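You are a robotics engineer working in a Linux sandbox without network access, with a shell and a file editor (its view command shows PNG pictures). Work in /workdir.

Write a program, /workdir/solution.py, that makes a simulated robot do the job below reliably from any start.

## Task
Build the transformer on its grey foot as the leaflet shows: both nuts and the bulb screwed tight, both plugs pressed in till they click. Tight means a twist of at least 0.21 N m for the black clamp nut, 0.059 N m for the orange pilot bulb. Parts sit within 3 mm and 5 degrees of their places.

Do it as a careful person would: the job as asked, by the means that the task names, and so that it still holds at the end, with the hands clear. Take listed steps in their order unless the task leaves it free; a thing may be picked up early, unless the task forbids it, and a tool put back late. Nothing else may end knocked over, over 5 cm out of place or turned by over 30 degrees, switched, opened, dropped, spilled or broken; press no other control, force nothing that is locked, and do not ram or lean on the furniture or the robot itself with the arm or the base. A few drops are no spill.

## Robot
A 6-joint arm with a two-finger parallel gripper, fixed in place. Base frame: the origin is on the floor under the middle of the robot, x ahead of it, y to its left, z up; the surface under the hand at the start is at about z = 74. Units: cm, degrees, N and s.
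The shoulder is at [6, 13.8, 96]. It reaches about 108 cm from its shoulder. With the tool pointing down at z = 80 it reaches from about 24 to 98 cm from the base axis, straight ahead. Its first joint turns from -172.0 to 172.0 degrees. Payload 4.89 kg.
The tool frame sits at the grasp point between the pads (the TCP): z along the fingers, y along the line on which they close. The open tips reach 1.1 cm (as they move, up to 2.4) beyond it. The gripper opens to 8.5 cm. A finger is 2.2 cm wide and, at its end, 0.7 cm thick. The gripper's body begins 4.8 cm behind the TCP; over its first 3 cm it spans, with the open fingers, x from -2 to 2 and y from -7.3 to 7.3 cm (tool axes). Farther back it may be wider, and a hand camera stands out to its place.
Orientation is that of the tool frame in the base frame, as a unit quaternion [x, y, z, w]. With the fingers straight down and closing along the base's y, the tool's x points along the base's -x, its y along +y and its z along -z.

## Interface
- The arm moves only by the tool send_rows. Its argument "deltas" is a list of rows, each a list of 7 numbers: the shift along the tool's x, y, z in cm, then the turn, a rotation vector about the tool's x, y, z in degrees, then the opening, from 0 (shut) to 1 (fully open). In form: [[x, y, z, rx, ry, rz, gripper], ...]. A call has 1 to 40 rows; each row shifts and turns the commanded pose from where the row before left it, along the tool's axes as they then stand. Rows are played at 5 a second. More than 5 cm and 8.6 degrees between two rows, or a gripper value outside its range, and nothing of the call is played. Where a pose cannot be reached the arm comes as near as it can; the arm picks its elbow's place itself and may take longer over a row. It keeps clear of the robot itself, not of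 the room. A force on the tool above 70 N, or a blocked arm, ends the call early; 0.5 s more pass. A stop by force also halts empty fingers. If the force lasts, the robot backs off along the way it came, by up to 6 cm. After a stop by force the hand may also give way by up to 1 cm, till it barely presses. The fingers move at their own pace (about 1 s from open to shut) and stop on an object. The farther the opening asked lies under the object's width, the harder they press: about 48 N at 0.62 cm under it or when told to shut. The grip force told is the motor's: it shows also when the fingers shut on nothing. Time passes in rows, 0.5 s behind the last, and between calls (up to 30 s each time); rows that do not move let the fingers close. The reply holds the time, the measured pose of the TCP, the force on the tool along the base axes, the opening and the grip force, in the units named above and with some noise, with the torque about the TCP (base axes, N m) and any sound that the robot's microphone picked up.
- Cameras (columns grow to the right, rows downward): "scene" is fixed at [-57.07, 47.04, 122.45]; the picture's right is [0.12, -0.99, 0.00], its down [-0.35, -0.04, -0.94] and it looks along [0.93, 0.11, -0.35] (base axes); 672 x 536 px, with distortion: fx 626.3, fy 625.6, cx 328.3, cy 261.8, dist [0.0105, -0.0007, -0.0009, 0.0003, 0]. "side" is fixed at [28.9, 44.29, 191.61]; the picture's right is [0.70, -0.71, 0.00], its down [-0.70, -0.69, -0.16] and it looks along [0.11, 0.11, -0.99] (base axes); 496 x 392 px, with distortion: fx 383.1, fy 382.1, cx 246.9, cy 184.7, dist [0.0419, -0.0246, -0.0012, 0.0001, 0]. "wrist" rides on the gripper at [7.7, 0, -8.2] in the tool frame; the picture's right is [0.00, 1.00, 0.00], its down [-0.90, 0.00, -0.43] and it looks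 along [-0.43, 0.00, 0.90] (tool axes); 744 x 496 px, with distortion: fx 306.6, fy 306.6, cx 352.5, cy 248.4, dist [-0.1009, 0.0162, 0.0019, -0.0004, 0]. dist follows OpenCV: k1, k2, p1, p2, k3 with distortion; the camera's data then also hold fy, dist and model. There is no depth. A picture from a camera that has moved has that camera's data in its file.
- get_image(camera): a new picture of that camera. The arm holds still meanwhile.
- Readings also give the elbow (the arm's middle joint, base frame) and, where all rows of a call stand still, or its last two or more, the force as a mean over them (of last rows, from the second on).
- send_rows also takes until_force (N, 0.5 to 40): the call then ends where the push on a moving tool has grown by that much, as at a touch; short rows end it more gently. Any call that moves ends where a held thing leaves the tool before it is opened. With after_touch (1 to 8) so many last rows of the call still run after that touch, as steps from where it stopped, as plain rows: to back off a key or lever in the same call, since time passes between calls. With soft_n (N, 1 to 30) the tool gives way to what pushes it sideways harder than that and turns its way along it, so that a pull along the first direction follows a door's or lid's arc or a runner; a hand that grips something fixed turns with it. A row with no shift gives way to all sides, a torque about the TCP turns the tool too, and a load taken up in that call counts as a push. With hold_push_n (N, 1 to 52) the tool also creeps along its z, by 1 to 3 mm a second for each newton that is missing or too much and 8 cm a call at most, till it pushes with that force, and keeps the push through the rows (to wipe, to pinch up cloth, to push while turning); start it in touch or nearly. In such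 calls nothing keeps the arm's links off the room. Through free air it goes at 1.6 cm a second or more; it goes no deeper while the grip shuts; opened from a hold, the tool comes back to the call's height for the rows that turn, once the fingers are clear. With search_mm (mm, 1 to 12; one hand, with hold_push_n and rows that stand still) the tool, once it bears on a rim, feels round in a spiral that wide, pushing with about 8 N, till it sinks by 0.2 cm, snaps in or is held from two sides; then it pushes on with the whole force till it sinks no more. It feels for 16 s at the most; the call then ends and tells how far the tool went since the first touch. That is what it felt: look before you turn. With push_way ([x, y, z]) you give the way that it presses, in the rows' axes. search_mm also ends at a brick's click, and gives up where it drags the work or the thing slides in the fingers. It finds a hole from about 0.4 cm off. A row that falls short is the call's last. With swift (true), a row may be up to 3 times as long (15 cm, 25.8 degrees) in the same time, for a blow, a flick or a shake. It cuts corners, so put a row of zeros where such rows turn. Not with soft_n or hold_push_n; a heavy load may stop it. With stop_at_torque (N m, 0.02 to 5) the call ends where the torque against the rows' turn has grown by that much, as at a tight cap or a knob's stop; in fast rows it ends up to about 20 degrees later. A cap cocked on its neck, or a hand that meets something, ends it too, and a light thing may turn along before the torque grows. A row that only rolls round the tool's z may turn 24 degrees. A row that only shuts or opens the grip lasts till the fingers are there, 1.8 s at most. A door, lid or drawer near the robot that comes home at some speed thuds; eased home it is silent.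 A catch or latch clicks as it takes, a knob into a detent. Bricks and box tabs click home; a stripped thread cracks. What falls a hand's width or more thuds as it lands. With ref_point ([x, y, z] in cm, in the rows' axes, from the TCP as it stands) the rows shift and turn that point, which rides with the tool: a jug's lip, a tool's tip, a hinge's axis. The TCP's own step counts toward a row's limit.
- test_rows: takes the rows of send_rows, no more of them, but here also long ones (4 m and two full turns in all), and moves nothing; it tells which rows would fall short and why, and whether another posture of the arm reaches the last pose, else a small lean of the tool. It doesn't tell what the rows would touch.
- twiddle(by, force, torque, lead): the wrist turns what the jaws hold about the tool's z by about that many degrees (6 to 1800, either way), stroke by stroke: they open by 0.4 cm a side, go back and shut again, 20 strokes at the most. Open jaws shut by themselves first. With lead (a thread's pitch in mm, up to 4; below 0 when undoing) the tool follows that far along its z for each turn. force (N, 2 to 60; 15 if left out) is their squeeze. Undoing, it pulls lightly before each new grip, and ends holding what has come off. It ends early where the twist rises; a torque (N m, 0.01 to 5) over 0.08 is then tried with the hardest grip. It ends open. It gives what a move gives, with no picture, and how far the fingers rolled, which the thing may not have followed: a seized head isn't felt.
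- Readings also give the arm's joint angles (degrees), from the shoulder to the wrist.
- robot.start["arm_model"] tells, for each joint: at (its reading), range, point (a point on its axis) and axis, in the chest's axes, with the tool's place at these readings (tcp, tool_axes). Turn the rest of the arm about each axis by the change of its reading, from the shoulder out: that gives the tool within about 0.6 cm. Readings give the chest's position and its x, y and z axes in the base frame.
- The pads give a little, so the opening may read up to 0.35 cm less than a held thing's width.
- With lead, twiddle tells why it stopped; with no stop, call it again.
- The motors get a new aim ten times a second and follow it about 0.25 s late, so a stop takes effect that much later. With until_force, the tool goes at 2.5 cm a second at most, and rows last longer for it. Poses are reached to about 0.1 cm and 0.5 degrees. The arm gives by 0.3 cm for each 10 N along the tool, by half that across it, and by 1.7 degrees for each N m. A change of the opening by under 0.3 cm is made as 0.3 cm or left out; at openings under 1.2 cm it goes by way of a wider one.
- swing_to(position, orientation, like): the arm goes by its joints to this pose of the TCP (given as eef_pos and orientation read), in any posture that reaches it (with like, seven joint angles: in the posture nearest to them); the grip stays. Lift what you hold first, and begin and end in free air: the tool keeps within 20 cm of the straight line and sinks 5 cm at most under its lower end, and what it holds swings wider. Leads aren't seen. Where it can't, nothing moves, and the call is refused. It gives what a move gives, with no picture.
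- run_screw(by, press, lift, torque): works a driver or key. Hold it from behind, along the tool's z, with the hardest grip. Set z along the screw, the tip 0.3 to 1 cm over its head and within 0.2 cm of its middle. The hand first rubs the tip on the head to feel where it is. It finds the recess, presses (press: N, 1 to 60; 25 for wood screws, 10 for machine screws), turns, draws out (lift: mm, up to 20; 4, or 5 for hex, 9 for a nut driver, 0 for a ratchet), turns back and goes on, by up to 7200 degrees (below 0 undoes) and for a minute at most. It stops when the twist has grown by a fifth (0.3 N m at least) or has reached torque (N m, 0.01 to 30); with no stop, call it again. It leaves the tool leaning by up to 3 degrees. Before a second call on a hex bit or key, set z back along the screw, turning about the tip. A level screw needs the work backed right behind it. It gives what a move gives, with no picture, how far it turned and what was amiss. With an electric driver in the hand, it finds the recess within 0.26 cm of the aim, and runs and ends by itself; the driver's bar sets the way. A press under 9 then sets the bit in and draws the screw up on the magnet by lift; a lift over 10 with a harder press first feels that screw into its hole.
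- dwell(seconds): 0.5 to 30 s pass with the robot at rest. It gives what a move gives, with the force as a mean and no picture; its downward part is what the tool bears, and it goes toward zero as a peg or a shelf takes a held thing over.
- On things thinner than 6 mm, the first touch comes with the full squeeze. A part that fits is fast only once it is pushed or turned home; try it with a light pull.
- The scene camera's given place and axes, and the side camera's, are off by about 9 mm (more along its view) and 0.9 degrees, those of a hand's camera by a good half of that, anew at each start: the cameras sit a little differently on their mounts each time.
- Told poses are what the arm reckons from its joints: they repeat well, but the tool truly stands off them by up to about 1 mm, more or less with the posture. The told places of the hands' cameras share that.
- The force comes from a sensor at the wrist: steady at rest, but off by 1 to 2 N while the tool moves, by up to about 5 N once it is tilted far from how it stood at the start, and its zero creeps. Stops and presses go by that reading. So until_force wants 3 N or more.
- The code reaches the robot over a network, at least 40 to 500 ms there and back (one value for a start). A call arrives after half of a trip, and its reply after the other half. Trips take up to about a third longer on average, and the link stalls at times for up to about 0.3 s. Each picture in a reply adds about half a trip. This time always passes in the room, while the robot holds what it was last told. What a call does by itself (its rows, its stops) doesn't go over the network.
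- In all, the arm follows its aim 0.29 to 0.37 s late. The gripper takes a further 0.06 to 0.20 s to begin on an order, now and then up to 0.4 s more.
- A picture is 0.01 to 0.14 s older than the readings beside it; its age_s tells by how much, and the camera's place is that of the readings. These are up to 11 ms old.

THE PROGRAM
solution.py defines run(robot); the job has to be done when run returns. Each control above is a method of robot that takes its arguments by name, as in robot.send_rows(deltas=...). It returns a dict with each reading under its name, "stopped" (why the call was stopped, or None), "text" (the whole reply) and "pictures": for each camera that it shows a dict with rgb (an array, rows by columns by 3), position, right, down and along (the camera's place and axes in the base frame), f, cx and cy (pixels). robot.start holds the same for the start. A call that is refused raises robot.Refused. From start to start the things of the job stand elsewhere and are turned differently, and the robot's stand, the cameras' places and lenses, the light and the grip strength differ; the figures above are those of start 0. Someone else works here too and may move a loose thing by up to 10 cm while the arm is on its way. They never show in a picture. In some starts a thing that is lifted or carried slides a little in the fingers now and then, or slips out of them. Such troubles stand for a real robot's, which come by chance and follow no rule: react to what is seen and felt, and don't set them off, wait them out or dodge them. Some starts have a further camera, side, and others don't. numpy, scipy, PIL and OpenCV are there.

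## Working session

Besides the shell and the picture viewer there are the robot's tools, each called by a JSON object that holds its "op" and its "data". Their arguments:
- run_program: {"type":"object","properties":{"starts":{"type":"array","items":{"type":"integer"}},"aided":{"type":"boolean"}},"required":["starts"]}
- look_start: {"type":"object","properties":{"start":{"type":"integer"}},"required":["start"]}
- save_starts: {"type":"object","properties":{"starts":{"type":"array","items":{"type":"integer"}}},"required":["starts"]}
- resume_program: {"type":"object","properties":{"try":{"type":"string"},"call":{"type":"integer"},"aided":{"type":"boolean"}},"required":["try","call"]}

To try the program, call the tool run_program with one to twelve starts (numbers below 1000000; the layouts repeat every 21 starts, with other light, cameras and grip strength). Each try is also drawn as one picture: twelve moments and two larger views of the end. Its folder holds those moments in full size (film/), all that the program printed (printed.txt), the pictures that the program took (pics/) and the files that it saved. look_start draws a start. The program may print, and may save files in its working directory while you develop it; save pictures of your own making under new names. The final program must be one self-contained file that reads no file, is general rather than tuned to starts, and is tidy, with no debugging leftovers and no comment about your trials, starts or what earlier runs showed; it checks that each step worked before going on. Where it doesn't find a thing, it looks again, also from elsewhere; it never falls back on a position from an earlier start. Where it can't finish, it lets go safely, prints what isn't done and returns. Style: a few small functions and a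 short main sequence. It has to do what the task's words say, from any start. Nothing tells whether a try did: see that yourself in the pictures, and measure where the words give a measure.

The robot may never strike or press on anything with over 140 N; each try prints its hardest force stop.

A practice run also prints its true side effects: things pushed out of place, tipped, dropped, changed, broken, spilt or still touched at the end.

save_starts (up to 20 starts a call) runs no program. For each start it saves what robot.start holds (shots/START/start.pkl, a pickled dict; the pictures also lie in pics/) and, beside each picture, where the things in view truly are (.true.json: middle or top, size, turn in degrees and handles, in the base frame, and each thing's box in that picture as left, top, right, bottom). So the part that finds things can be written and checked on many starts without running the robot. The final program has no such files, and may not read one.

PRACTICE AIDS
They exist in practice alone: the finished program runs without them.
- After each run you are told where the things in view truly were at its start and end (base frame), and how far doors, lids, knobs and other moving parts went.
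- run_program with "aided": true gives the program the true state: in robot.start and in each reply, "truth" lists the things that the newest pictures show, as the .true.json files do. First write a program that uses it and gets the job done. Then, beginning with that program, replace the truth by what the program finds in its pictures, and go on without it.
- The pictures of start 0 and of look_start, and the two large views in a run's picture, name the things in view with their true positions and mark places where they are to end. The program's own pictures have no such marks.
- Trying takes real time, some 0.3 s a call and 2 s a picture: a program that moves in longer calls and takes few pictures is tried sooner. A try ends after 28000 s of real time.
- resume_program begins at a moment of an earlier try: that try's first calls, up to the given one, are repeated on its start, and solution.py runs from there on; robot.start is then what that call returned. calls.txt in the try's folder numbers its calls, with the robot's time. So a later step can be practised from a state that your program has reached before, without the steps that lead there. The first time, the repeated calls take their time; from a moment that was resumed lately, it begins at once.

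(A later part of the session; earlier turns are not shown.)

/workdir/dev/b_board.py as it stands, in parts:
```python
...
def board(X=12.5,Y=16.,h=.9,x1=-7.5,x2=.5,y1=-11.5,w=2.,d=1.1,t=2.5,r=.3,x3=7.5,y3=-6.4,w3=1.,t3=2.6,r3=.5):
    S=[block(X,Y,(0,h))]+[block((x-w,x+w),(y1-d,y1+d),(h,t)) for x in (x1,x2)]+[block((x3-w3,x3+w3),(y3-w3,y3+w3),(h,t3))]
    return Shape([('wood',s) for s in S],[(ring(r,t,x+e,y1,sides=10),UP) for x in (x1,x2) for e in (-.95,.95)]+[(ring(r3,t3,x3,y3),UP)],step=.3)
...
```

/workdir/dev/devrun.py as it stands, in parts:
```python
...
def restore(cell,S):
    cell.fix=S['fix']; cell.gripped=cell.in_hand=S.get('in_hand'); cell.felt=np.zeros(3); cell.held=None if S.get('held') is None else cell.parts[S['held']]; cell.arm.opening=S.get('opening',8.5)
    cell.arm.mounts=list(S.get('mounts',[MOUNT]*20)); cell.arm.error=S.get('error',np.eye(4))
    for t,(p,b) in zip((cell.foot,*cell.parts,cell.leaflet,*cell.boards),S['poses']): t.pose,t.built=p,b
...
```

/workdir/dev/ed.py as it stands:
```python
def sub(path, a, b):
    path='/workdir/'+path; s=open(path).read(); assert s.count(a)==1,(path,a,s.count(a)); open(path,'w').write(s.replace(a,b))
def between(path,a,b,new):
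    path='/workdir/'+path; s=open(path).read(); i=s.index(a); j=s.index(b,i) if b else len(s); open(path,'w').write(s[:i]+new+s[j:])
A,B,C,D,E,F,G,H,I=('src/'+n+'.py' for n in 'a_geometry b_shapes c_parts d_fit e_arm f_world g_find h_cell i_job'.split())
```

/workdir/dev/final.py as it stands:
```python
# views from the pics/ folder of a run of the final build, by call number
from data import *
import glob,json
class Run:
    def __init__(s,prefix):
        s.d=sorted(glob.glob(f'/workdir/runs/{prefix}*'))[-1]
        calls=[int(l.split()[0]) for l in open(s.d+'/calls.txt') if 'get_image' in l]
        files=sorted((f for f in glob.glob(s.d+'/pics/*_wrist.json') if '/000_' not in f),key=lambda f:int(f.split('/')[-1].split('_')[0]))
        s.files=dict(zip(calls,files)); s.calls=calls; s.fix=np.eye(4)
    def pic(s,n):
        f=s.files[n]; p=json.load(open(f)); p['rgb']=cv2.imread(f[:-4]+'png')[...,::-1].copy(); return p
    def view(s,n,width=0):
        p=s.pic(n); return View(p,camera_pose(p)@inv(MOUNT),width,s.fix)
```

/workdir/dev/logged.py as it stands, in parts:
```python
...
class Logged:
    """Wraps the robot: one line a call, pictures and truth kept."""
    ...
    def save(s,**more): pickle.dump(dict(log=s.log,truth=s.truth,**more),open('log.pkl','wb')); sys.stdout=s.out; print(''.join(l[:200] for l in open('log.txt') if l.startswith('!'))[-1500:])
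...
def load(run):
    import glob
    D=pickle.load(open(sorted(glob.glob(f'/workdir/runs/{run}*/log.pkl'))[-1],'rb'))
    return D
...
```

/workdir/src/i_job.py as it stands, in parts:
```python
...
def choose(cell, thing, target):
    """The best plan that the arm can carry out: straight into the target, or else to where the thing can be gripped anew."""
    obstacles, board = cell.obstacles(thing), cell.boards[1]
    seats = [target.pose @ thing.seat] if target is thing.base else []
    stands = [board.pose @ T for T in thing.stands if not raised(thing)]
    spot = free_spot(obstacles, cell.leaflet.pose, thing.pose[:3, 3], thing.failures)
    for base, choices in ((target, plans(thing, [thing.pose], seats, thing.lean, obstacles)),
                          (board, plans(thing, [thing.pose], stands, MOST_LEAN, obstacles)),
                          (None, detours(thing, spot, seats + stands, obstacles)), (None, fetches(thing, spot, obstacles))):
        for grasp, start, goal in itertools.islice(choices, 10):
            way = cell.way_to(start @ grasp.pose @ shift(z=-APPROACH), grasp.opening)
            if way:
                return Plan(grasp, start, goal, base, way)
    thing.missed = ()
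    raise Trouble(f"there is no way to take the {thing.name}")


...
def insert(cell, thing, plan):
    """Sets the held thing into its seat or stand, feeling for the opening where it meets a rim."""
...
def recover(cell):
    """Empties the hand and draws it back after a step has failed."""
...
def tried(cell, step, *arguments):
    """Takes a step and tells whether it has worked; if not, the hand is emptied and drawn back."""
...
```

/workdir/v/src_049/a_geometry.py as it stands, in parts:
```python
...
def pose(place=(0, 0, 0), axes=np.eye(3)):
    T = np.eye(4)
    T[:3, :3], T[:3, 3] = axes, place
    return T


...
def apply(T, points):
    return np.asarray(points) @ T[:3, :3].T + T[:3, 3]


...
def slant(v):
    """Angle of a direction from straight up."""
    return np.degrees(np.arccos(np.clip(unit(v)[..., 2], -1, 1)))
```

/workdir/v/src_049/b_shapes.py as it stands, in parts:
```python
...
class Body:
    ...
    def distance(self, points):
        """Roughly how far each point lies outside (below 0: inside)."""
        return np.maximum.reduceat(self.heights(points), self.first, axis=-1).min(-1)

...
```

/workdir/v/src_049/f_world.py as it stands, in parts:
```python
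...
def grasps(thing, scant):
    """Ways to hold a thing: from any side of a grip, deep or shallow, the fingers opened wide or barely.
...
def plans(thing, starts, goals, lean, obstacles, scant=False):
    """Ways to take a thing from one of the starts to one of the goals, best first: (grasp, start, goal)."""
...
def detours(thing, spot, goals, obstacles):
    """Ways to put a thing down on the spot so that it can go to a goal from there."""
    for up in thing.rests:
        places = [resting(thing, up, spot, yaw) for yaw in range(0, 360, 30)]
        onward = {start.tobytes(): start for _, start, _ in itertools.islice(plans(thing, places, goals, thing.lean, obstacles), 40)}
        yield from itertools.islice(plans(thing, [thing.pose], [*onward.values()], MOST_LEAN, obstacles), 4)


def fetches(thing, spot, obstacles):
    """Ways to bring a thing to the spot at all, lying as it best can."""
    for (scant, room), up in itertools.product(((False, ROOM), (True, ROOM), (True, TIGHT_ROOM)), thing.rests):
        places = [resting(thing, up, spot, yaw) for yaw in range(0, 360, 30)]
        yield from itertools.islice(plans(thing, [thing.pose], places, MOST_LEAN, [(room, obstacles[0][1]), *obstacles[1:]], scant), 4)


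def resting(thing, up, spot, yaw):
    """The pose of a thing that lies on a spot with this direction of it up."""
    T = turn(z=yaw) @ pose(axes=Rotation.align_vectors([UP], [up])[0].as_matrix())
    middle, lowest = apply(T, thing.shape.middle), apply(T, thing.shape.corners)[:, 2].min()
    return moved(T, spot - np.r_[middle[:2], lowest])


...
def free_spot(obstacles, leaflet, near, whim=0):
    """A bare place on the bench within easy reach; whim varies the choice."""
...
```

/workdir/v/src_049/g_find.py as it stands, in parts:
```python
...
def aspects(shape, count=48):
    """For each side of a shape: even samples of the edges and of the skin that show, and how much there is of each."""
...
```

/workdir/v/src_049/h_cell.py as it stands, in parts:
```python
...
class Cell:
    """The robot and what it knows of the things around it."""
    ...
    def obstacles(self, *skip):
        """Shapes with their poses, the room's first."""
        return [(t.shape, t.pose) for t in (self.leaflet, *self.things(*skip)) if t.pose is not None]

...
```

{"op": "run_program", "data": {"starts": [527693,265780,639771,285885,753886,552601]}}

```text
start 527693: the program ran to its end; ended at 195 s after 79 calls; force stops 0; side effects: none; picture: runs/052_start527693/film.png
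truly, at the start (base frame, cm): transformer foot middle [71.9, 18.0, 81.3], turned 74.0 degrees; iron core middle [64.8, 36.8, 78.8], turned -31.0 degrees; blue coil middle [48.6, 25.9, 76.6], turned -166.0 degrees; red coil middle [91.0, -13.8, 76.6], turned 171.0 degrees; iron yoke middle [47.4, 56.9, 75.5], turned -123.0 degrees; rubber saddle middle [59.3, 63.1, 75.2], turned 152.0 degrees; clamp bar middle [78.2, 49.8, 76.2], turned -87.0 degrees; black clamp nut middle [76.8, -34.3, 74.8], turned -87.0 degrees; black clamp nut middle [77.6, -9.9, 75.7], turned 58.0 degrees; yellow link plug middle [55.8, 19.0, 74.9], turned 59.0 degrees; white bulb holder middle [54.4, 11.3, 74.9], turned -27.0 degrees; orange pilot bulb middle [66.3, -34.7, 74.9], turned 66.0 degrees
truly, at the end (base frame, cm): transformer foot middle [71.9, 18.0, 81.3], turned 74.0 degrees; iron core middle [64.8, 36.8, 78.8], turned -31.0 degrees; blue coil middle [48.6, 25.9, 76.6], turned -166.0 degrees; red coil middle [91.0, -13.8, 76.6], turned 171.0 degrees; iron yoke middle [47.4, 56.9, 75.5], turned -123.0 degrees; rubber saddle middle [59.3, 63.1, 75.2], turned 152.0 degrees; clamp bar middle [78.2, 49.8, 76.2], turned -87.0 degrees; black clamp nut middle [76.8, -34.3, 74.8], turned -87.0 degrees; black clamp nut middle [77.6, -9.9, 75.7], turned 58.0 degrees; yellow link plug middle [55.8, 19.0, 74.9], turned 59.0 degrees; white bulb holder middle [54.4, 11.3, 74.9], turned -27.0 degrees; orange pilot bulb middle [61.6, -27.8, 76.7], turned 154.0 degrees; right transformer parts board middle [66.5, -19.6, 75.2], turned -82.0 degrees

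start 265780: the program ran to its end; ended at 156 s after 62 calls; force stops 0; side effects: none; picture: runs/052_start265780/film.png
truly, at the start (base frame, cm): transformer foot middle [48.0, 57.8, 81.3], turned 0.0 degrees; iron core middle [15.4, 44.5, 78.8], turned 119.0 degrees; blue coil middle [27.5, 57.8, 77.1], turned -165.0 degrees; red coil middle [84.9, 66.9, 77.5], turned -153.0 degrees; iron yoke middle [3.7, 51.8, 75.9], turned 158.0 degrees; rubber saddle middle [34.4, 40.7, 74.7], turned -115.0 degrees; clamp bar middle [10.5, 70.5, 76.2], turned 9.0 degrees; black clamp nut middle [49.7, 44.7, 74.8], turned 156.0 degrees; black clamp nut middle [64.4, 61.6, 74.8], turned 54.0 degrees; yellow link plug middle [65.5, 52.8, 74.9], turned 95.0 degrees; white bulb holder middle [94.5, 56.0, 75.8], turned 158.0 degrees; orange pilot bulb middle [70.6, 54.4, 75.8], turned 72.0 degrees
truly, at the end (base frame, cm): transformer foot middle [48.0, 57.8, 81.3], turned 0.0 degrees; iron core middle [15.4, 44.5, 78.8], turned 119.0 degrees; blue coil middle [27.5, 57.8, 77.1], turned -165.0 degrees; red coil middle [84.8, 66.9, 77.5], turned -153.0 degrees; iron yoke middle [3.7, 51.8, 75.9], turned 158.0 degrees; rubber saddle middle [34.4, 40.7, 74.7], turned -115.0 degrees; clamp bar middle [10.5, 70.5, 76.2], turned 9.0 degrees; black clamp nut middle [49.7, 44.7, 74.8], turned 156.0 degrees; black clamp nut middle [64.4, 61.6, 74.8], turned 54.0 degrees; yellow link plug middle [65.5, 52.8, 74.9], turned 95.0 degrees; white bulb holder middle [94.4, 56.0, 75.8], turned 158.0 degrees; orange pilot bulb middle [90.5, 49.9, 76.7], turned -142.0 degrees; right transformer parts board middle [82.8, 55.6, 75.2], turned 3.0 degrees

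start 639771: the program ran to its end; ended at 150 s after 60 calls; force stops 0; side effects: none; picture: runs/052_start639771/film.png
truly, at the start (base frame, cm): transformer foot middle [40.1, 60.5, 81.3], turned -3.0 degrees; iron core middle [29.6, 42.4, 77.9], turned -54.0 degrees; blue coil middle [-4.0, 40.0, 77.2], turned -30.0 degrees; red coil middle [54.3, 32.2, 76.6], turned -29.0 degrees; iron yoke middle [15.8, 55.4, 75.9], turned -6.0 degrees; rubber saddle middle [17.2, 69.1, 75.2], turned 80.0 degrees; clamp bar middle [4.3, 71.1, 76.2], turned 10.0 degrees; black clamp nut middle [68.8, 58.7, 75.7], turned -39.0 degrees; black clamp nut middle [94.2, 54.4, 75.7], turned 81.0 degrees; yellow link plug middle [45.3, 45.9, 74.9], turned -171.0 degrees; white bulb holder middle [70.4, 50.3, 75.8], turned 98.0 degrees; orange pilot bulb middle [56.8, 55.0, 74.9], turned 153.0 degrees
truly, at the end (base frame, cm): transformer foot middle [40.1, 60.5, 81.3], turned -3.0 degrees; iron core middle [29.6, 42.4, 77.9], turned -54.0 degrees; blue coil middle [-4.0, 40.0, 77.2], turned -30.0 degrees; red coil middle [54.3, 32.2, 76.6], turned -29.0 degrees; iron yoke middle [15.8, 55.4, 75.9], turned -6.0 degrees; rubber saddle middle [17.2, 69.1, 75.2], turned 80.0 degrees; clamp bar middle [4.3, 71.1, 76.2], turned 10.0 degrees; black clamp nut middle [68.8, 58.7, 75.7], turned -39.0 degrees; black clamp nut middle [94.2, 54.4, 75.7], turned 81.0 degrees; yellow link plug middle [45.3, 45.9, 74.9], turned -171.0 degrees; white bulb holder middle [70.4, 50.3, 75.8], turned 98.0 degrees; orange pilot bulb middle [88.4, 56.9, 76.7], turned -125.0 degrees; right transformer parts board middle [79.1, 59.0, 75.2], turned 26.0 degrees; transformer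 leaflet middle [44.1, 81.6, 87.3], turned 1.0 degrees

start 285885: the program ran to its end; ended at 200 s after 79 calls; force stops 0; side effects: none; picture: runs/052_start285885/film.png
truly, at the start (base frame, cm): transformer foot middle [48.2, 58.0, 81.3], turned -3.0 degrees; iron core middle [18.0, 43.7, 78.8], turned -26.0 degrees; blue coil middle [42.2, 35.6, 76.6], turned -49.0 degrees; red coil middle [67.4, 65.2, 77.5], turned 8.0 degrees; iron yoke middle [15.3, 86.1, 75.0], turned 42.0 degrees; rubber saddle middle [2.7, 56.8, 75.6], turned -127.0 degrees; clamp bar middle [8.8, 69.7, 76.2], turned 15.0 degrees; black clamp nut middle [57.6, 35.0, 74.8], turned 115.0 degrees; black clamp nut middle [89.8, 45.8, 75.7], turned -20.0 degrees; yellow link plug middle [73.9, 40.0, 75.8], turned -5.0 degrees; white bulb holder middle [72.0, 64.8, 75.8], turned 17.0 degrees; orange pilot bulb middle [68.0, 48.3, 74.9], turned -110.0 degrees
truly, at the end (base frame, cm): transformer foot middle [48.2, 58.0, 81.3], turned -3.0 degrees; iron core middle [18.0, 43.7, 78.8], turned -26.0 degrees; blue coil middle [42.2, 35.6, 76.6], turned -49.0 degrees; red coil middle [67.4, 65.2, 77.5], turned 8.0 degrees; iron yoke middle [15.3, 86.1, 75.0], turned 42.0 degrees; rubber saddle middle [2.7, 56.8, 75.6], turned -127.0 degrees; clamp bar middle [8.8, 69.7, 76.2], turned 15.0 degrees; black clamp nut middle [57.6, 35.0, 74.8], turned 115.0 degrees; black clamp nut middle [89.8, 45.8, 75.7], turned -20.0 degrees; yellow link plug middle [73.9, 40.0, 75.8], turned -5.0 degrees; white bulb holder middle [72.0, 64.8, 75.8], turned 17.0 degrees; orange pilot bulb middle [89.3, 51.2, 76.7], turned -112.0 degrees; right transformer parts board middle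 [80.8, 55.8, 75.2], turned 10.0 degrees

start 753886: the program ran to its end; ended at 200 s after 79 calls; force stops 0; side effects: none; picture: runs/052_start753886/film.png
truly, at the start (base frame, cm): transformer foot middle [42.0, 58.8, 81.3], turned 84.0 degrees; iron core middle [-0.7, 32.5, 77.9], turned 158.0 degrees; blue coil middle [11.1, 38.2, 77.5], turned -124.0 degrees; red coil middle [66.9, 48.8, 77.5], turned -9.0 degrees; iron yoke middle [-6.1, 50.6, 75.9], turned 37.0 degrees; rubber saddle middle [19.7, 68.9, 74.7], turned 17.0 degrees; clamp bar middle [3.2, 65.9, 76.2], turned -2.0 degrees; black clamp nut middle [82.1, 67.8, 75.7], turned 64.0 degrees; black clamp nut middle [82.1, 35.8, 74.8], turned 97.0 degrees; yellow link plug middle [55.9, 38.1, 74.9], turned 126.0 degrees; white bulb holder middle [64.1, 66.5, 75.8], turned -136.0 degrees; orange pilot bulb middle [84.8, 48.6, 75.8], turned 165.0 degrees
truly, at the end (base frame, cm): transformer foot middle [42.0, 58.8, 81.3], turned 84.0 degrees; iron core middle [-0.7, 32.5, 77.9], turned 158.0 degrees; blue coil middle [11.1, 38.2, 77.5], turned -124.0 degrees; red coil middle [66.8, 48.8, 77.5], turned -10.0 degrees; iron yoke middle [-6.1, 50.6, 75.9], turned 37.0 degrees; rubber saddle middle [19.7, 68.9, 74.7], turned 17.0 degrees; clamp bar middle [3.2, 65.9, 76.2], turned -2.0 degrees; black clamp nut middle [82.1, 67.8, 75.7], turned 64.0 degrees; black clamp nut middle [82.1, 35.8, 74.8], turned 97.0 degrees; yellow link plug middle [55.9, 38.1, 74.9], turned 126.0 degrees; white bulb holder middle [64.1, 66.4, 75.8], turned -136.0 degrees; orange pilot bulb middle [80.6, 49.8, 76.7], turned -166.0 degrees; right transformer parts board middle [72.5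, 54.9, 75.2], turned 7.0 degrees

start 552601: the program ran to its end; ended at 213 s after 82 calls; force stops 0; side effects: none; picture: runs/052_start552601/film.png
truly, at the start (base frame, cm): transformer foot middle [42.0, 58.9, 81.3], turned 84.0 degrees; iron core middle [-0.7, 32.5, 77.9], turned 158.0 degrees; blue coil middle [11.1, 38.2, 77.5], turned -124.0 degrees; red coil middle [66.9, 48.8, 77.5], turned -9.0 degrees; iron yoke middle [-6.2, 50.6, 75.9], turned 37.0 degrees; rubber saddle middle [19.7, 68.9, 74.7], turned 17.0 degrees; clamp bar middle [3.2, 65.9, 76.2], turned -2.0 degrees; black clamp nut middle [82.1, 67.9, 75.7], turned 64.0 degrees; black clamp nut middle [82.1, 35.8, 74.8], turned 97.0 degrees; yellow link plug middle [55.9, 38.1, 74.9], turned 126.0 degrees; white bulb holder middle [64.1, 66.5, 75.8], turned -136.0 degrees; orange pilot bulb middle [84.8, 48.6, 75.8], turned 165.0 degrees; right transformer parts board middle [72.5, 55.0, 75.2], turned 7.0 degrees
truly, at the end (base frame, cm): transformer foot middle [42.0, 58.9, 81.3], turned 84.0 degrees; iron core middle [-0.7, 32.5, 77.9], turned 158.0 degrees; blue coil middle [11.1, 38.2, 77.5], turned -124.0 degrees; red coil middle [66.9, 48.8, 77.5], turned -9.0 degrees; iron yoke middle [-6.2, 50.6, 75.9], turned 37.0 degrees; rubber saddle middle [19.7, 68.9, 74.7], turned 17.0 degrees; clamp bar middle [3.2, 65.9, 76.2], turned -2.0 degrees; black clamp nut middle [82.1, 67.8, 75.7], turned 64.0 degrees; black clamp nut middle [82.1, 35.8, 74.8], turned 97.0 degrees; yellow link plug middle [55.9, 38.1, 74.9], turned 126.0 degrees; white bulb holder middle [64.1, 66.5, 75.8], turned -136.0 degrees; orange pilot bulb middle [80.6, 49.9, 76.7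], turned -157.0 degrees; right transformer parts board middle [72.5, 55.0, 75.2], turned 7.0 degrees
```

```bash
cd /workdir && for d in runs/052_*; do echo == $d; cut -c1-200 $d/log.txt 2>/dev/null | grep -v '^found' | tail -32 || cat $d/printed.txt; done | head -150
```

```text
== runs/052_start265780
   glimpse 1.03
watch (4.9, array([70.52, 54.39, 75.79])) [-0.01 -0.01 -0.  ]
  #41 114s 2  p=66.84 55.73 84.44 F=0.5 0.6 0.2 M=-0.09 0.10 -0.07 w=3.37/0  
  #42 120s 29  p=72.09 48.94 80.78 F=1.0 0.1 0.4 M=-0.04 0.01 0.08 w=3.37/0  
  #43 pic 23 park
take bulb shift [0.03 0.93] [0.88 0.86] lean 49.0 grasp [0.   1.57 3.74] [1. 0. 0.] [ 0.   -0.61 -0.79] 3.4 board
  #44 122s 3  p=71.86 50.43 79.50 F=0.8 -0.3 1.1 M=-0.04 -0.03 0.04 w=3.37/0  
  #45 124s 3 until_force=8 p=71.21 52.62 77.45 F=1.1 -0.5 0.8 M=-0.03 0.04 0.12 w=3.37/0  
  #46 126s 2  p=71.22 52.62 77.45 F=1.2 -0.6 0.9 M=0.01 0.05 0.11 w=1.82/18  
  #47 128s 3 until_force=16 p=71.20 52.61 79.94 F=0.1 -0.8 0.4 M=0.04 -0.04 -0.01 w=1.82/17  
  #48 134s 24  p=89.41 48.92 81.54 F=0.4 0.8 -0.3 M=-0.14 0.06 -0.13 w=1.82/17  
  #49 pic 24 park
   held [ 0.02 -0.    0.02] [ 0.04  0.   -0.03] 0.81
      base [0.01 0.07 0.01] [ 0.06 -0.05  0.22] 0.77
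  #50 135s 3  p=89.06 49.62 80.77 F=0.2 0.9 0.2 M=-0.11 0.09 -0.10 w=1.82/18  
  #51 139s 20 until_force=4 p=89.06 49.61 79.59 F=0.2 0.2 1.1 M=-0.04 0.08 -0.07 w=1.82/18 stopped in row 15: touch 
   felt [-0.07 -0.    0.16]
  #52 140s 1  p=89.05 49.58 80.37 F=0.0 0.6 -0.3 M=-0.07 0.06 -0.10 w=1.82/18  
  #53 141s 3  p=89.25 49.11 80.37 F=0.2 0.6 -0.4 M=-0.06 0.05 -0.10 w=1.82/18  
  #54 pic 25 park
   held [0. 0. 0.] [-0.01 -0.    0.01] 0.75
      base [0.01 0.03 0.02] [ 0.   -0.12 -0.23] 0.73
  #55 143s 3  p=89.27 48.98 79.97 F=0.1 0.4 0.2 M=-0.09 0.11 -0.11 w=1.82/18  
  #56 146s 10 until_force=7 p=89.25 49.09 78.56 F=1.4 0.7 1.6 M=-0.07 0.13 -0.06 w=1.82/17 stopped in row 10: touch 
down to 0.04
  #57 147s 2  p=89.23 49.09 78.53 F=0.5 0.5 0.7 M=-0.10 0.18 -0.06 w=2.57/0  
  #58 149s 5  p=86.58 47.36 82.51 F=-0.0 1.1 -0.1 M=-0.15 0.08 -0.15 w=2.57/0  
  #59 153s 16  p=86.78 51.76 85.07 F=-0.4 0.4 0.0 M=-0.08 0.07 -0.06 w=2.57/0 q3=20.4/20.1  
  #60 pic 26 park
  #61 156s 8  p=89.63 48.06 85.88 F=0.5 -0.3 0.6 M=0.04 0.12 0.00 w=2.57/0 q3=16.5/16.7  
  #62 pic 27 park
== end 62 t=214
== runs/052_start285885
   glimpse 1.1
watch (4.8, array([35.43, 43.17, 74.89])) [ 0.   -0.01  0.  ]
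  #58 160s 2  p=38.44 45.27 83.86 F=-0.4 0.9 -0.0 M=-0.10 -0.07 0.03 w=3.44/0  
  #59 163s 12  p=39.66 45.61 80.47 F=-1.1 1.7 1.2 M=-0.13 -0.17 0.17 w=3.44/0  
  #60 pic 26 park
take bulb shift [0.01 0.62] [0.84 0.72] lean 44.0 grasp [0.   1.99 3.13] [1. 0. 0.] [ 0.   -0.71 -0.71] 3.4 board
  #61 165s 3  p=38.55 44.88 79.03 F=-0.8 1.9 0.6 M=-0.13 -0.14 0.21 w=3.44/0  
  #62 168s 3 until_force=8 p=36.69 43.77 76.85 F=-0.8 1.9 0.8 M=-0.13 -0.17 0.18 w=3.44/0  
  #63 170s 2  p=36.68 43.77 76.86 F=-0.7 1.9 1.1 M=-0.12 -0.17 0.18 w=1.77/20  
  #64 172s 3 until_force=16 p=36.69 43.75 79.36 F=-0.7 1.5 0.4 M=-0.14 -0.11 0.14 w=1.77/20  
  #65 177s 22  p=88.23 49.46 80.89 F=-0.8 -0.8 -2.2 M=0.21 -0.19 -0.02 w=1.77/20  
  #66 pic 27 park
   held [-0.03 -0.02 -0.02] [ 0.02  0.   -0.02] 0.84
      base [0.01 0.06 0.01] [ 0.03 -0.05  0.1 ] 0.75
  #67 179s 3  p=88.65 49.11 80.16 F=-0.8 -0.7 -2.0 M=0.20 -0.19 -0.04 w=1.77/20  
  #68 183s 20 until_force=4 p=88.65 49.11 78.89 F=-0.9 -1.1 -0.9 M=0.24 -0.19 -0.03 w=1.77/20 stopped in row 15: touch 
   felt [ 0.01  0.   -0.04]
  #69 184s 1  p=88.66 49.12 79.73 F=-0.6 -1.5 -2.4 M=0.33 -0.20 -0.01 w=1.77/20  
  #70 185s 3  p=88.18 49.53 79.69 F=-0.6 -1.4 -1.9 M=0.26 -0.16 0.01 w=1.77/20  
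  #71 pic 28 park
   held [-0. -0.  0.] [ 0.  0. -0.] 0.84
      base [0.02 0.02 0.02] [ 0.04 -0.03 -0.06] 0.75
  #72 187s 3  p=88.18 49.54 79.28 F=-0.6 -0.7 -1.9 M=0.20 -0.17 -0.04 w=1.77/20  
  #73 190s 10 until_force=7 p=88.20 49.52 77.93 F=-0.6 -0.9 -1.0 M=0.24 -0.19 -0.02 w=1.77/20 stopped in row 10: touch 
down to 0.06
  #74 192s 2  p=88.20 49.52 77.93 F=-0.8 -0.8 -1.7 M=0.21 -0.17 -0.02 w=2.64/0  
  #75 194s 5  p=86.10 46.63 81.43 F=-1.2 -1.0 -2.2 M=0.22 -0.19 -0.05 w=2.64/0  
  #76 197s 12  p=85.83 53.06 85.35 F=-0.7 -0.0 -0.6 M=-0.02 -0.12 -0.01 w=2.64/0 q3=19.5/19.5  
  #77 pic 29 park
  #78 199s 7  p=87.71 48.80 85.80 F=-0.5 0.0 -0.5 M=0.05 -0.07 -0.03 w=2.64/0 q3=27.7/27.8  
  #79 pic 30 park
== end 79 t=270
== runs/052_start527693
watch (4.7, array([40.94,  1.24, 74.89])) [0.01 0.   0.  ]
  #58 156s 2  p=44.84 2.60 83.70 F=-0.1 0.3 0.1 M=-0.02 -0.07 -0.01 w=3.36/0  
  #59 160s 14  p=46.10 -2.06 79.31 F=0.5 1.5 1.5 M=-0.23 -0.13 0.14 w=3.36/0  
  #60 pic 26 park
take bulb shift [0.03 0.48] [0.76 0.68] lean 58.0 grasp [0.   1.68 3.61] [1. 0. 0.] [ 0.   -0.5  -0.87] 3.4 board
  #61 162s 3  p=44.65 -1.09 78.16 F=0.7 1.3 0.9 M=-0.19 -0.12 0.14 w=3.36/0  
  #62 164s 3 until_force=8 p=42.57 0.26 76.66 F=0.5 1.1 0.8 M=-0.17 -0.10 0.13 w=3.36/0  
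  #63 166s 2  p=42.57 0.25 76.66 F=0.6 1.0 0.9 M=-0.16 -0.10 0.13 w=1.76/18  
  #64 168s 3 until_force=16 p=42.54 0.26 79.07 F=0.6 1.6 0.9 M=-0.22 -0.12 0.15 w=1.76/18  
  #65 172s 16  p=60.29 -26.98 81.63 F=0.9 -0.9 0.3 M=0.03 0.00 0.01 w=1.76/18  
  #66 pic 27 park
   slid? 0.61 0.79
   held [-0.06  0.03  0.13] [-0.04 -0.59  0.02] 0.79
      base [ 0.02 -0.01  0.01] [ 0.12 -0.01 -0.02] 0.85
  #67 174s 3  p=60.50 -26.40 80.99 F=0.5 -0.7 -0.4 M=0.08 0.05 0.00 w=1.76/17  
  #68 177s 20 until_force=4 p=60.49 -26.38 79.67 F=0.5 -0.6 0.5 M=0.10 0.05 0.00 w=1.76/18 stopped in row 15: touch 
   felt [ 0.05 -0.   -0.09]
  #69 178s 1  p=60.49 -26.37 80.47 F=0.2 -0.9 -0.4 M=0.12 0.00 0.01 w=1.76/18  
  #70 180s 3  p=60.25 -26.92 80.47 F=0.1 -0.5 -0.4 M=0.08 0.03 0.01 w=1.76/18  
  #71 pic 28 park
   held [0.   0.01 0.  ] [-0.02  0.    0.02] 0.78
      base [-0.01  0.    0.01] [ 0.06 -0.03 -0.07] 0.81
  #72 181s 3  p=60.24 -26.91 80.07 F=-0.1 -0.6 -0.3 M=0.09 0.00 0.02 w=1.76/18  
  #73 184s 10 until_force=7 p=60.31 -26.92 78.68 F=0.0 -0.7 0.7 M=0.07 -0.03 0.03 w=1.76/18 stopped in row 10: touch 
down to 0.05
  #74 185s 2  p=60.31 -26.92 78.68 F=0.2 -0.8 -0.1 M=0.13 0.02 0.04 w=2.68/0  
  #75 187s 5  p=58.31 -25.39 83.01 F=0.0 -0.4 -0.4 M=0.09 0.03 -0.02 w=2.68/0  
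  #76 190s 10  p=61.76 -29.19 86.28 F=-0.1 0.3 0.1 M=0.02 0.00 -0.03 w=2.68/0  
  #77 pic 29 park
  #78 195s 18  p=60.64 -27.34 86.24 F=0.1 0.0 0.1 M=0.00 -0.02 -0.02 w=2.68/0  
  #79 pic 30 park
== end 79 t=263
== runs/052_start552601
take bulb shift [0.06 3.11] [0.79 0.71] lean 61.0 grasp [ 0.   -1.41  3.54] [-1.  0.  0.] [ 0.    0.5  -0.87] 3.4 board
  #61 168s 3  p=46.71 33.62 77.71 F=1.0 -1.1 -0.6 M=0.01 0.02 -0.20 w=3.37/0  
  #62 171s 3 until_force=8 p=44.06 33.56 76.27 F=1.2 -1.4 -0.3 M=0.03 0.06 -0.22 w=3.37/0  
  #63 173s 2  p=44.05 33.56 76.28 F=1.0 -1.4 -0.3 M=0.02 0.06 -0.19 w=1.73/17  
  #64 175s 3 until_force=16 p=44.05 33.58 78.77 F=0.7 -1.4 -0.8 M=-0.02 0.11 -0.21 w=1.73/16  
  #65 180s 20  p=79.72 49.34 81.27 F=-0.5 0.4 1.0 M=-0.03 -0.05 0.00 w=1.73/17  
  #66 pic 27 park
   held [-0.   -0.01  0.01] [ 0.02 -0.06 -0.02] 0.68
      base [ 0.   -0.08  0.  ] [-0.04 -0.01 -0.57] 0.67
  #67 182s 3  p=79.21 49.59 80.80 F=-0.6 -0.1 0.9 M=0.00 0.03 0.01 w=1.73/17  
  #68 186s 21 until_force=4 p=79.31 49.62 79.50 F=-0.7 0.0 1.7 M=-0.01 -0.05 -0.01 w=1.73/16 stopped in row 16: touch 
   felt [-0.06 -0.    0.1 ]
  #69 187s 1  p=79.27 49.60 80.24 F=-0.5 0.1 0.3 M=-0.02 -0.03 -0.04 w=1.73/17  
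  #70 189s 3  p=79.55 49.12 80.34 F=-0.7 0.5 0.4 M=-0.10 -0.05 -0.05 w=1.73/17  
  #71 pic 28 park
   slid? 0.55 0.72
   held [-0.04  0.01  0.02] [-0.02 -0.74  0.01] 0.72
      base [-0.04 -0.    0.01] [ 0.01 -0.03  0.18] 0.78
  #72 191s 3  p=79.16 49.46 80.82 F=-0.6 0.1 0.3 M=0.02 -0.04 -0.03 w=1.73/17  
  #73 195s 20 until_force=4 p=79.16 49.48 79.51 F=-0.4 0.2 1.3 M=-0.04 -0.03 -0.02 w=1.73/17 stopped in row 16: touch 
   felt [ 0.01 -0.   -0.02]
  #74 197s 1  p=79.15 49.47 80.31 F=-0.7 0.1 0.1 M=-0.01 -0.07 -0.04 w=1.73/17  
  #75 198s 3  p=79.57 49.02 79.86 F=-0.7 0.4 0.8 M=-0.07 -0.03 -0.04 w=1.73/17  
  #76 201s 10 until_force=7 p=79.56 49.07 78.51 F=-0.5 0.7 2.0 M=-0.06 -0.01 -0.03 w=1.73/17 stopped in row 10: touch 
down to 0.04
  #77 203s 2  p=79.56 49.07 78.52 F=-0.6 0.3 1.1 M=-0.06 -0.02 -0.03 w=2.65/0  
  #78 205s 5  p=77.71 47.67 82.90 F=-0.8 0.0 0.3 M=-0.03 -0.03 -0.05 w=2.65/0  
  #79 209s 14  p=79.97 50.93 86.21 F=0.3 -0.0 -0.1 M=-0.03 0.10 0.00 w=2.65/0 q3=22.5/22.6  
  #80 pic 29 park
  #81 212s 9  p=77.80 51.96 85.67 F=0.5 0.6 0.2 M=-0.05 0.13 -0.05 w=2.65/0  
  #82 pic 30 park
== end 82 t=244
== runs/052_start639771
   glimpse 1.04
watch (5.3, array([56.83, 54.99, 74.89])) [ 0. -0. -0.]
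  #39 108s 2  p=57.24 47.96 81.31 F=-0.4 -2.3 -0.5 M=0.39 -0.06 -0.04 w=3.4/0  
  #40 111s 10  p=61.91 52.18 79.73 F=-1.6 -1.4 0.5 M=0.16 -0.05 -0.21 w=3.4/0  
  #41 pic 22 park
take bulb shift [0.06 2.03] [0.81 0.78] lean 51.0 grasp [0.   1.57 3.74] [1. 0. 0.] [ 0.   -0.61 -0.79] 3.4 board
  #42 114s 3  p=60.60 53.03 78.54 F=-1.3 -1.6 0.1 M=0.15 -0.09 -0.26 w=3.4/0  
  #43 116s 3 until_force=8 p=58.53 54.04 76.68 F=-1.4 -1.6 0.4 M=0.08 -0.13 -0.19 w=3.4/0  
  #44 118s 2  p=58.53 54.03 76.68 F=-1.4 -1.6 0.3 M=0.12 -0.10 -0.22 w=1.8/17  
  #45 120s 3 until_force=16 p=58.53 54.05 79.13 F=-1.4 -1.3 0.0 M=0.10 -0.09 -0.20 w=1.8/18  
  #46 126s 22  p=87.75 55.59 81.64 F=0.4 -1.5 -0.7 M=0.31 0.00 0.12 w=1.8/17  
  #47 pic 23 park
   held [0.01 0.02 0.02] [ 0.    0.01 -0.  ] 0.88
      base [-0.06  0.05 -0.03] [0.05 0.09 0.16] 0.74
  #48 128s 3  p=87.13 55.90 80.99 F=0.3 -1.7 -0.5 M=0.28 0.00 0.11 w=1.8/17  
  #49 131s 21 until_force=4 p=87.09 55.88 79.68 F=0.7 -1.8 0.4 M=0.35 -0.01 0.13 w=1.8/17 stopped in row 15: touch 
   felt [-0.04  0.    0.07]
```

```bash
cd /workdir/dev && cat > t.py <<'EOF'
from final import *
from devrun import restore
import time,f_world
t=time.process_time(); cell=Cell(Fake); restore(cell,pickle.load(open('/workdir/v/049_start527693.pkl','rb'))); b=cell.parts[-1]
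print('kit',time.process_time()-t); t=time.process_time()
g=grasps(b,False); print('grasps',len(g),time.process_time()-t); t=time.process_time()
pickle.dump(g,open('/workdir/v/bulb_grasps.pkl','wb'))
aspects(b.shape); print('aspects',time.process_time()-t); t=time.process_time()
print(b.middle)
EOF
OMP_NUM_THREADS=1 python t.py
cat > exp1.py <<'EOF'
import sys,traceback; sys.path.insert(0,'/workdir/dev')
from logged import *
from devrun import *
import i_job,f_world
def run(robot):
    robot=Logged(robot); cell=Cell(robot); arm=cell.arm
    restore(cell,pickle.load(open('/workdir/v/049_start527693.pkl','rb')))
    b=cell.parts[-1]; G=pickle.load(open('/workdir/v/bulb_grasps.pkl','rb')); old=f_world.grasps
    f_world.grasps=lambda t,s: G if t is b and not s else old(t,s)
    try:
        arm.opening=1.52; b.missed=(arm.pose[:3,3],); recover(cell)
        for b.failures in range(1,3):
            if tried(cell,look_anew,b) and tried(cell,park,b): print('parked'); break
    except Exception: traceback.print_exc(file=sys.stdout)
    robot.save()
EOF
cd .. && printf "import sys; sys.path.insert(0,'/workdir/dev')\nfrom exp1 import run\n" > solution.py
```

```text
kit 0.44986355899999997
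grasps 4684 1.0623217999999999
aspects 0.06387048000000006
[ 66.25 -34.76  74.94]
```

{"op": "resume_program", "data": {"try": "049_start527693", "call": 44}}

```text
start 527693: the program ran to its end; ended at 464 s after 125 calls; force stops 0; side effects: none; picture: runs/053_start527693/film.png
truly, at the start (base frame, cm): transformer foot middle [71.9, 18.0, 81.3], turned 74.0 degrees; iron core middle [64.8, 36.8, 78.8], turned -31.0 degrees; blue coil middle [48.6, 25.9, 76.6], turned -166.0 degrees; red coil middle [91.0, -13.8, 76.6], turned 171.0 degrees; iron yoke middle [47.4, 56.9, 75.5], turned -123.0 degrees; rubber saddle middle [59.3, 63.1, 75.2], turned 152.0 degrees; clamp bar middle [78.2, 49.8, 76.2], turned -87.0 degrees; black clamp nut middle [76.8, -34.3, 74.8], turned -87.0 degrees; black clamp nut middle [77.6, -9.9, 75.7], turned 58.0 degrees; yellow link plug middle [55.8, 19.0, 74.9], turned 59.0 degrees; white bulb holder middle [54.4, 11.3, 74.9], turned -27.0 degrees; orange pilot bulb middle [66.3, -34.7, 74.9], turned 66.0 degrees
truly, at the end (base frame, cm): transformer foot middle [71.9, 18.0, 81.3], turned 74.0 degrees; iron core middle [64.8, 36.8, 78.8], turned -31.0 degrees; blue coil middle [48.6, 25.9, 76.6], turned -166.0 degrees; red coil middle [91.0, -13.8, 76.6], turned 171.0 degrees; iron yoke middle [47.4, 56.9, 75.5], turned -123.0 degrees; rubber saddle middle [59.3, 63.1, 75.2], turned 152.0 degrees; clamp bar middle [78.2, 49.8, 76.2], turned -87.0 degrees; black clamp nut middle [76.8, -34.3, 74.8], turned -87.0 degrees; black clamp nut middle [77.6, -9.9, 75.7], turned 58.0 degrees; yellow link plug middle [55.8, 19.0, 74.9], turned 59.0 degrees; white bulb holder middle [54.4, 11.3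, 74.9], turned -27.0 degrees; orange pilot bulb middle [45.7, -48.1, 74.9], turned -24.0 degrees; transformer leaflet middle [93.1, 17.0, 87.3], turned -90.0 degrees; left transformer parts board middle [66.3, 49.1, 74.8], turned -87.0 degrees
! Trouble: there is no way to take the bulb.
! Trouble: the bulb is not to be found.
```

```bash
cd /workdir && cut -c1-200 runs/053_*/log.txt | head -90
```

```text
  #1 123s 2  p=66.11 -35.17 76.82 F=0.2 0.1 0.2 M=-0.03 0.05 0.00 w=1.56/0  
  #2 125s 5  p=66.03 -34.97 81.76 F=0.0 0.1 -0.2 M=-0.03 0.04 -0.03 w=1.56/0  
  #3 126s 3 until_force=25 p=65.99 -34.97 82.76 F=0.5 -0.1 -0.2 M=0.03 0.07 -0.02 w=1.56/0  
  #4 127s 2 until_force=10 p=65.99 -34.97 82.74 F=0.4 -0.1 -0.2 M=0.04 0.07 -0.02 w=1.56/0  
  #5 129s 3  p=65.64 -35.85 84.49 F=0.2 0.5 -0.3 M=-0.11 0.06 -0.01 w=1.56/0  
  #6 pic 0 
  #7 134s 18  p=67.51 -34.78 84.38 F=-0.1 0.2 -0.1 M=-0.11 -0.06 -0.01 w=1.56/0  
  #8 pic 1 
locate bulb 0.95 [-5.68 -5.46  0.31]
   glimpse 0.97
  #9 138s dwell seconds=3 p=67.50 -34.79 84.38 F=-0.1 0.2 -0.0 M=-0.01 -0.05 -0.01 w=1.56/0  
  #10 pic 2 
   glimpse 0.98
watch (4.7, array([ 60.59, -40.35,  74.89])) [-0.32 -0.59 -0.  ]
  #11 155s 2  p=67.50 -34.79 84.38 F=-0.2 0.1 -0.0 M=-0.04 -0.05 0.00 w=3.44/0  
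  #12 160s 18  p=60.02 -41.67 81.37 F=-0.1 -0.4 -0.6 M=0.06 0.04 -0.04 w=3.44/0  
  #13 pic 3 
   glimpse 0.71
  #14 164s dwell seconds=3 p=60.02 -41.67 81.37 F=-0.1 -0.3 -0.6 M=0.02 -0.01 -0.01 w=3.44/0  
  #15 pic 4 
   glimpse 0.68
watch (4.2, array([ 58.67, -43.82,  74.89])) [-0.29 -0.6   0.  ]
take rolling [2.02 0.  ] lean 23.0 3.4000000000000004 None
  #16 168s 14  p=56.62 -41.46 83.60 F=0.1 -1.0 -0.1 M=0.16 0.02 -0.03 w=3.44/0  
  #17 pic 5 
  #18 170s 7  p=52.70 -40.61 81.33 F=0.2 -0.7 0.1 M=0.09 0.02 -0.01 w=3.44/0  
  #19 pic 6 
locate bulb 0.71 [0.21 0.51 0.13]
   glimpse 1.12
  #20 175s dwell seconds=3 p=52.70 -40.61 81.33 F=0.5 -1.1 -0.4 M=0.16 0.08 0.01 w=3.44/0  
  #21 pic 7 
   glimpse 1.0
watch (5.0, array([ 58.08, -45.06,  74.89])) [-0.34 -0.64  0.  ]
! Trouble: there is no way to take the bulb.
  #22 207s 2  p=52.70 -40.61 81.33 F=0.5 -1.1 -0.5 M=0.12 0.05 0.00 w=3.44/0  
  #23 208s 5  p=50.31 -38.54 85.08 F=0.2 -0.8 -0.1 M=0.13 0.11 -0.01 w=3.44/0  
  #24 210s 3 until_force=25 p=50.33 -38.55 86.12 F=-0.1 -0.9 -0.7 M=0.09 -0.04 0.03 w=3.44/0  
  #25 211s 2 until_force=10 p=50.33 -38.55 86.12 F=0.1 -1.1 -0.6 M=0.18 -0.01 0.07 w=3.44/0  
  #26 215s 16  p=67.65 16.76 99.14 F=-0.1 1.0 0.1 M=-0.03 0.10 0.00 w=3.44/0  
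  #27 pic 8 
  #28 218s 7  p=67.89 7.60 95.92 F=0.3 1.4 0.8 M=-0.29 0.04 -0.07 w=3.44/0  
  #29 pic 9 
  #30 222s 16  p=66.60 22.84 98.13 F=0.1 -0.4 0.0 M=0.06 0.00 0.00 w=3.44/0  
  #31 pic 10 
  #32 224s 7  p=78.26 21.35 98.24 F=-0.5 0.4 0.3 M=-0.07 0.04 -0.01 w=3.44/0 q3=32.9/32.8  
  #33 pic 11 
follow foot 0.79 [0.03 0.01]
  #34 228s 12  p=68.31 -19.28 93.49 F=-0.2 -0.1 -0.3 M=-0.12 0.00 0.00 w=3.44/0  
  #35 pic 12 
  #36 230s 8  p=57.39 -24.19 90.41 F=0.4 0.4 0.8 M=-0.11 0.11 -0.03 w=3.44/0  
  #37 pic 13 
  #38 234s 10  p=61.18 -16.09 92.35 F=-0.3 -0.2 -0.1 M=0.00 -0.03 -0.02 w=3.44/0  
  #39 pic 14 
  #40 237s 10  p=54.49 -14.74 88.07 F=0.6 -0.5 0.2 M=0.11 0.13 0.03 w=3.44/0  
  #41 pic 15 
follow board 0.86 [0.04 0.03]
  #42 241s 14  p=46.92 31.34 100.30 F=-0.7 0.5 0.3 M=0.00 0.02 -0.01 w=3.44/0  
  #43 pic 16 
  #44 244s 9  p=47.35 60.96 100.02 F=-0.0 0.9 0.1 M=0.02 0.00 -0.01 w=3.44/0  
  #45 pic 17 
  #46 246s 8  p=72.41 58.23 99.20 F=0.5 -0.1 0.4 M=0.00 -0.03 -0.01 w=3.44/0  
  #47 pic 18 
  #48 249s 9  p=77.26 30.90 100.16 F=-0.3 -0.2 -0.0 M=-0.01 0.04 0.00 w=3.44/0  
  #49 pic 19 
  #50 252s 9  p=76.70 1.35 100.19 F=-0.1 -0.2 -0.3 M=-0.10 0.05 0.00 w=3.44/0  
  #51 pic 20 
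  #52 255s 8  p=76.53 -25.18 100.33 F=0.0 -0.0 -0.0 M=-0.08 0.04 -0.02 w=3.44/0  
  #53 pic 21 
  #54 257s 8  p=51.43 -30.86 99.64 F=-0.4 0.6 0.1 M=-0.05 0.03 0.00 w=3.44/0  
  #55 pic 22 
  #56 260s 10  p=46.90 1.44 100.21 F=-0.1 1.2 -0.5 M=-0.06 -0.01 -0.03 w=3.44/0  
  #57 pic 23 
   ledge bulb 1.8 0 False
   ledge bulb 5.6 0 False
   ledge bulb 9.0 0 False
   ledge bulb 11.6 0 False
  #58 286s 11  p=48.39 30.76 100.13 F=0.1 0.8 -0.0 M=-0.01 0.04 -0.02 w=3.44/0  
  #59 pic 24 
  #60 289s 9  p=48.26 60.73 100.26 F=0.0 0.9 -0.0 M=-0.03 -0.02 0.00 w=3.44/0  
  #61 pic 25 
  #62 292s 8  p=73.07 58.27 99.48 F=0.8 -0.1 0.0 M=0.05 -0.03 0.00 w=3.44/0  
  #63 pic 26 
  #64 295s 9  p=78.05 30.65 100.25 F=-0.2 0.2 -0.1 M=-0.05 0.02 0.00 w=3.44/0  
  #65 pic 27 
  #66 298s 9  p=77.36 0.74 100.31 F=-0.4 -0.2 -0.3 M=-0.10 -0.03 -0.01 w=3.44/0  
  #67 pic 28 
  #68 300s 8  p=76.93 -25.82 100.18 F=-0.0 -0.2 -0.2 M=-0.08 -0.01 0.00 w=3.44/0  
  #69 pic 29 
  #70 304s 9  p=47.15 -29.05 100.15 F=-0.5 0.1 -0.2 M=0.03 0.02 0.00 w=3.44/0  
  #71 pic 30 
```

```bash
cd /workdir/dev && cat > t.py <<'EOF'
from final import *
from devrun import restore
import time,f_world,i_job
cell=Cell(Fake); restore(cell,pickle.load(open('/workdir/v/049_start527693.pkl','rb'))); b=cell.parts[-1]
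grasps(b,False)
for xy in ((66.3,-34.7),(60.6,-40.35),(59.2,-42.9),(58.3,-44.6),(57.5,-46)):
  for yaw in (152,-28):
    b.pose=resting(b,X,np.r_[xy,BENCH],yaw); obstacles=cell.obstacles(b); board=cell.boards[1]
    stands=[board.pose@T for T in b.stands]; spot=free_spot(obstacles,cell.leaflet.pose,b.pose[:3,3]); out=[]
    for name,g in (('stand',plans(b,[b.pose],stands,MOST_LEAN,obstacles)),('detour',detours(b,spot,stands,obstacles)),('fetch',fetches(b,spot,obstacles))):
        t=time.process_time(); p=next(g,None); out.append((name,round(time.process_time()-t,1),p and round(slant(-(p[1]@p[0].pose)[:3,2]))))
    print(xy,b.pose[:3,2].round(2),out,flush=True)
EOF
OMP_NUM_THREADS=1 timeout 550 python t.py
```

```text
(66.3, -34.7) [ 0.88 -0.47  0.  ] [('stand', 1.4, None), ('detour', 5.6, 0), ('fetch', 1.5, 0)]
(66.3, -34.7) [-0.88  0.47  0.  ] [('stand', 1.9, 45), ('detour', 10.7, 0), ('fetch', 6.5, 0)]
(60.6, -40.35) [ 0.88 -0.47  0.  ] [('stand', 4.9, None), ('detour', 6.1, 8), ('fetch', 1.6, 8)]
(60.6, -40.35) [-0.88  0.47  0.  ] [('stand', 0.6, 60), ('detour', 6.0, 7), ('fetch', 1.6, 7)]
(59.2, -42.9) [ 0.88 -0.47  0.  ] [('stand', 5.2, None), ('detour', 9.9, 22), ('fetch', 5.3, 22)]
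(59.2, -42.9) [-0.88  0.47  0.  ] [('stand', 0.6, 60), ('detour', 9.5, 22), ('fetch', 5.7, 22)]
(58.3, -44.6) [ 0.88 -0.47  0.  ] [('stand', 5.2, None), ('detour', 19.4, None), ('fetch', 58.5, None)]
(58.3, -44.6) [-0.88  0.47  0.  ] [('stand', 5.9, None), ('detour', 19.3, None), ('fetch', 53.7, None)]
(57.5, -46) [ 0.88 -0.47  0.  ] [('stand', 5.3, None), ('detour', 17.5, None), ('fetch', 53.4, None)]
(57.5, -46) [-0.88  0.47  0.  ] [('stand', 6.3, None), ('detour', 20.7, None), ('fetch', 49.9, None)]
```

```bash
cd /workdir/dev && python - <<'EOF'
from ed import *
sub(I,'''    for base, choices in ((target, plans(thing, [thing.pose], seats, thing.lean, obstacles)),
                          (board, plans(thing, [thing.pose], stands, MOST_LEAN, obstacles)),
                          (None, detours(thing, spot, seats + stands, obstacles)), (None, fetches(thing, spot, obstacles))):
''','''    kinds = [(target, plans(thing, [thing.pose], seats, thing.lean, obstacles)),
             (board, plans(thing, [thing.pose], stands, MOST_LEAN, obstacles)),
             (None, detours(thing, spot, seats + stands, obstacles)), (None, fetches(thing, spot, obstacles))]
    if thing.moving and ROOM.distance(apply(inv(cell.leaflet.pose), thing.middle)) < 8:
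        del kinds[:-1]      # it is about to roll out of reach: no time for long plans
    for base, choices in kinds:
''')
EOF
echo done
```

```text
done
```

{"op": "resume_program", "data": {"try": "049_start527693", "call": 44}}

```text
start 527693: the program ran to its end; ended at 282 s after 75 calls; force stops 0; side effects: none; picture: runs/054_start527693/film.png
truly, at the start (base frame, cm): transformer foot middle [71.9, 18.0, 81.3], turned 74.0 degrees; iron core middle [64.8, 36.8, 78.8], turned -31.0 degrees; blue coil middle [48.6, 25.9, 76.6], turned -166.0 degrees; red coil middle [91.0, -13.8, 76.6], turned 171.0 degrees; iron yoke middle [47.4, 56.9, 75.5], turned -123.0 degrees; rubber saddle middle [59.3, 63.1, 75.2], turned 152.0 degrees; clamp bar middle [78.2, 49.8, 76.2], turned -87.0 degrees; black clamp nut middle [76.8, -34.3, 74.8], turned -87.0 degrees; black clamp nut middle [77.6, -9.9, 75.7], turned 58.0 degrees; yellow link plug middle [55.8, 19.0, 74.9], turned 59.0 degrees; white bulb holder middle [54.4, 11.3, 74.9], turned -27.0 degrees; orange pilot bulb middle [66.3, -34.7, 74.9], turned 66.0 degrees
truly, at the end (base frame, cm): transformer foot middle [71.9, 18.0, 81.3], turned 74.0 degrees; iron core middle [64.8, 36.8, 78.8], turned -31.0 degrees; blue coil middle [48.6, 25.9, 76.6], turned -166.0 degrees; red coil middle [91.0, -13.8, 76.6], turned 171.0 degrees; iron yoke middle [47.4, 56.9, 75.5], turned -123.0 degrees; rubber saddle middle [59.3, 63.1, 75.2], turned 152.0 degrees; clamp bar middle [78.2, 49.8, 76.2], turned -87.0 degrees; black clamp nut middle [76.8, -34.3, 74.8], turned -87.0 degrees; black clamp nut middle [77.6, -9.9, 75.7], turned 58.0 degrees; yellow link plug middle [55.8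, 19.0, 74.9], turned 59.0 degrees; white bulb holder middle [54.4, 11.3, 74.9], turned -27.0 degrees; orange pilot bulb middle [61.6, -27.8, 76.7], turned 156.0 degrees; right transformer parts board middle [66.5, -19.6, 75.2], turned -82.0 degrees
```

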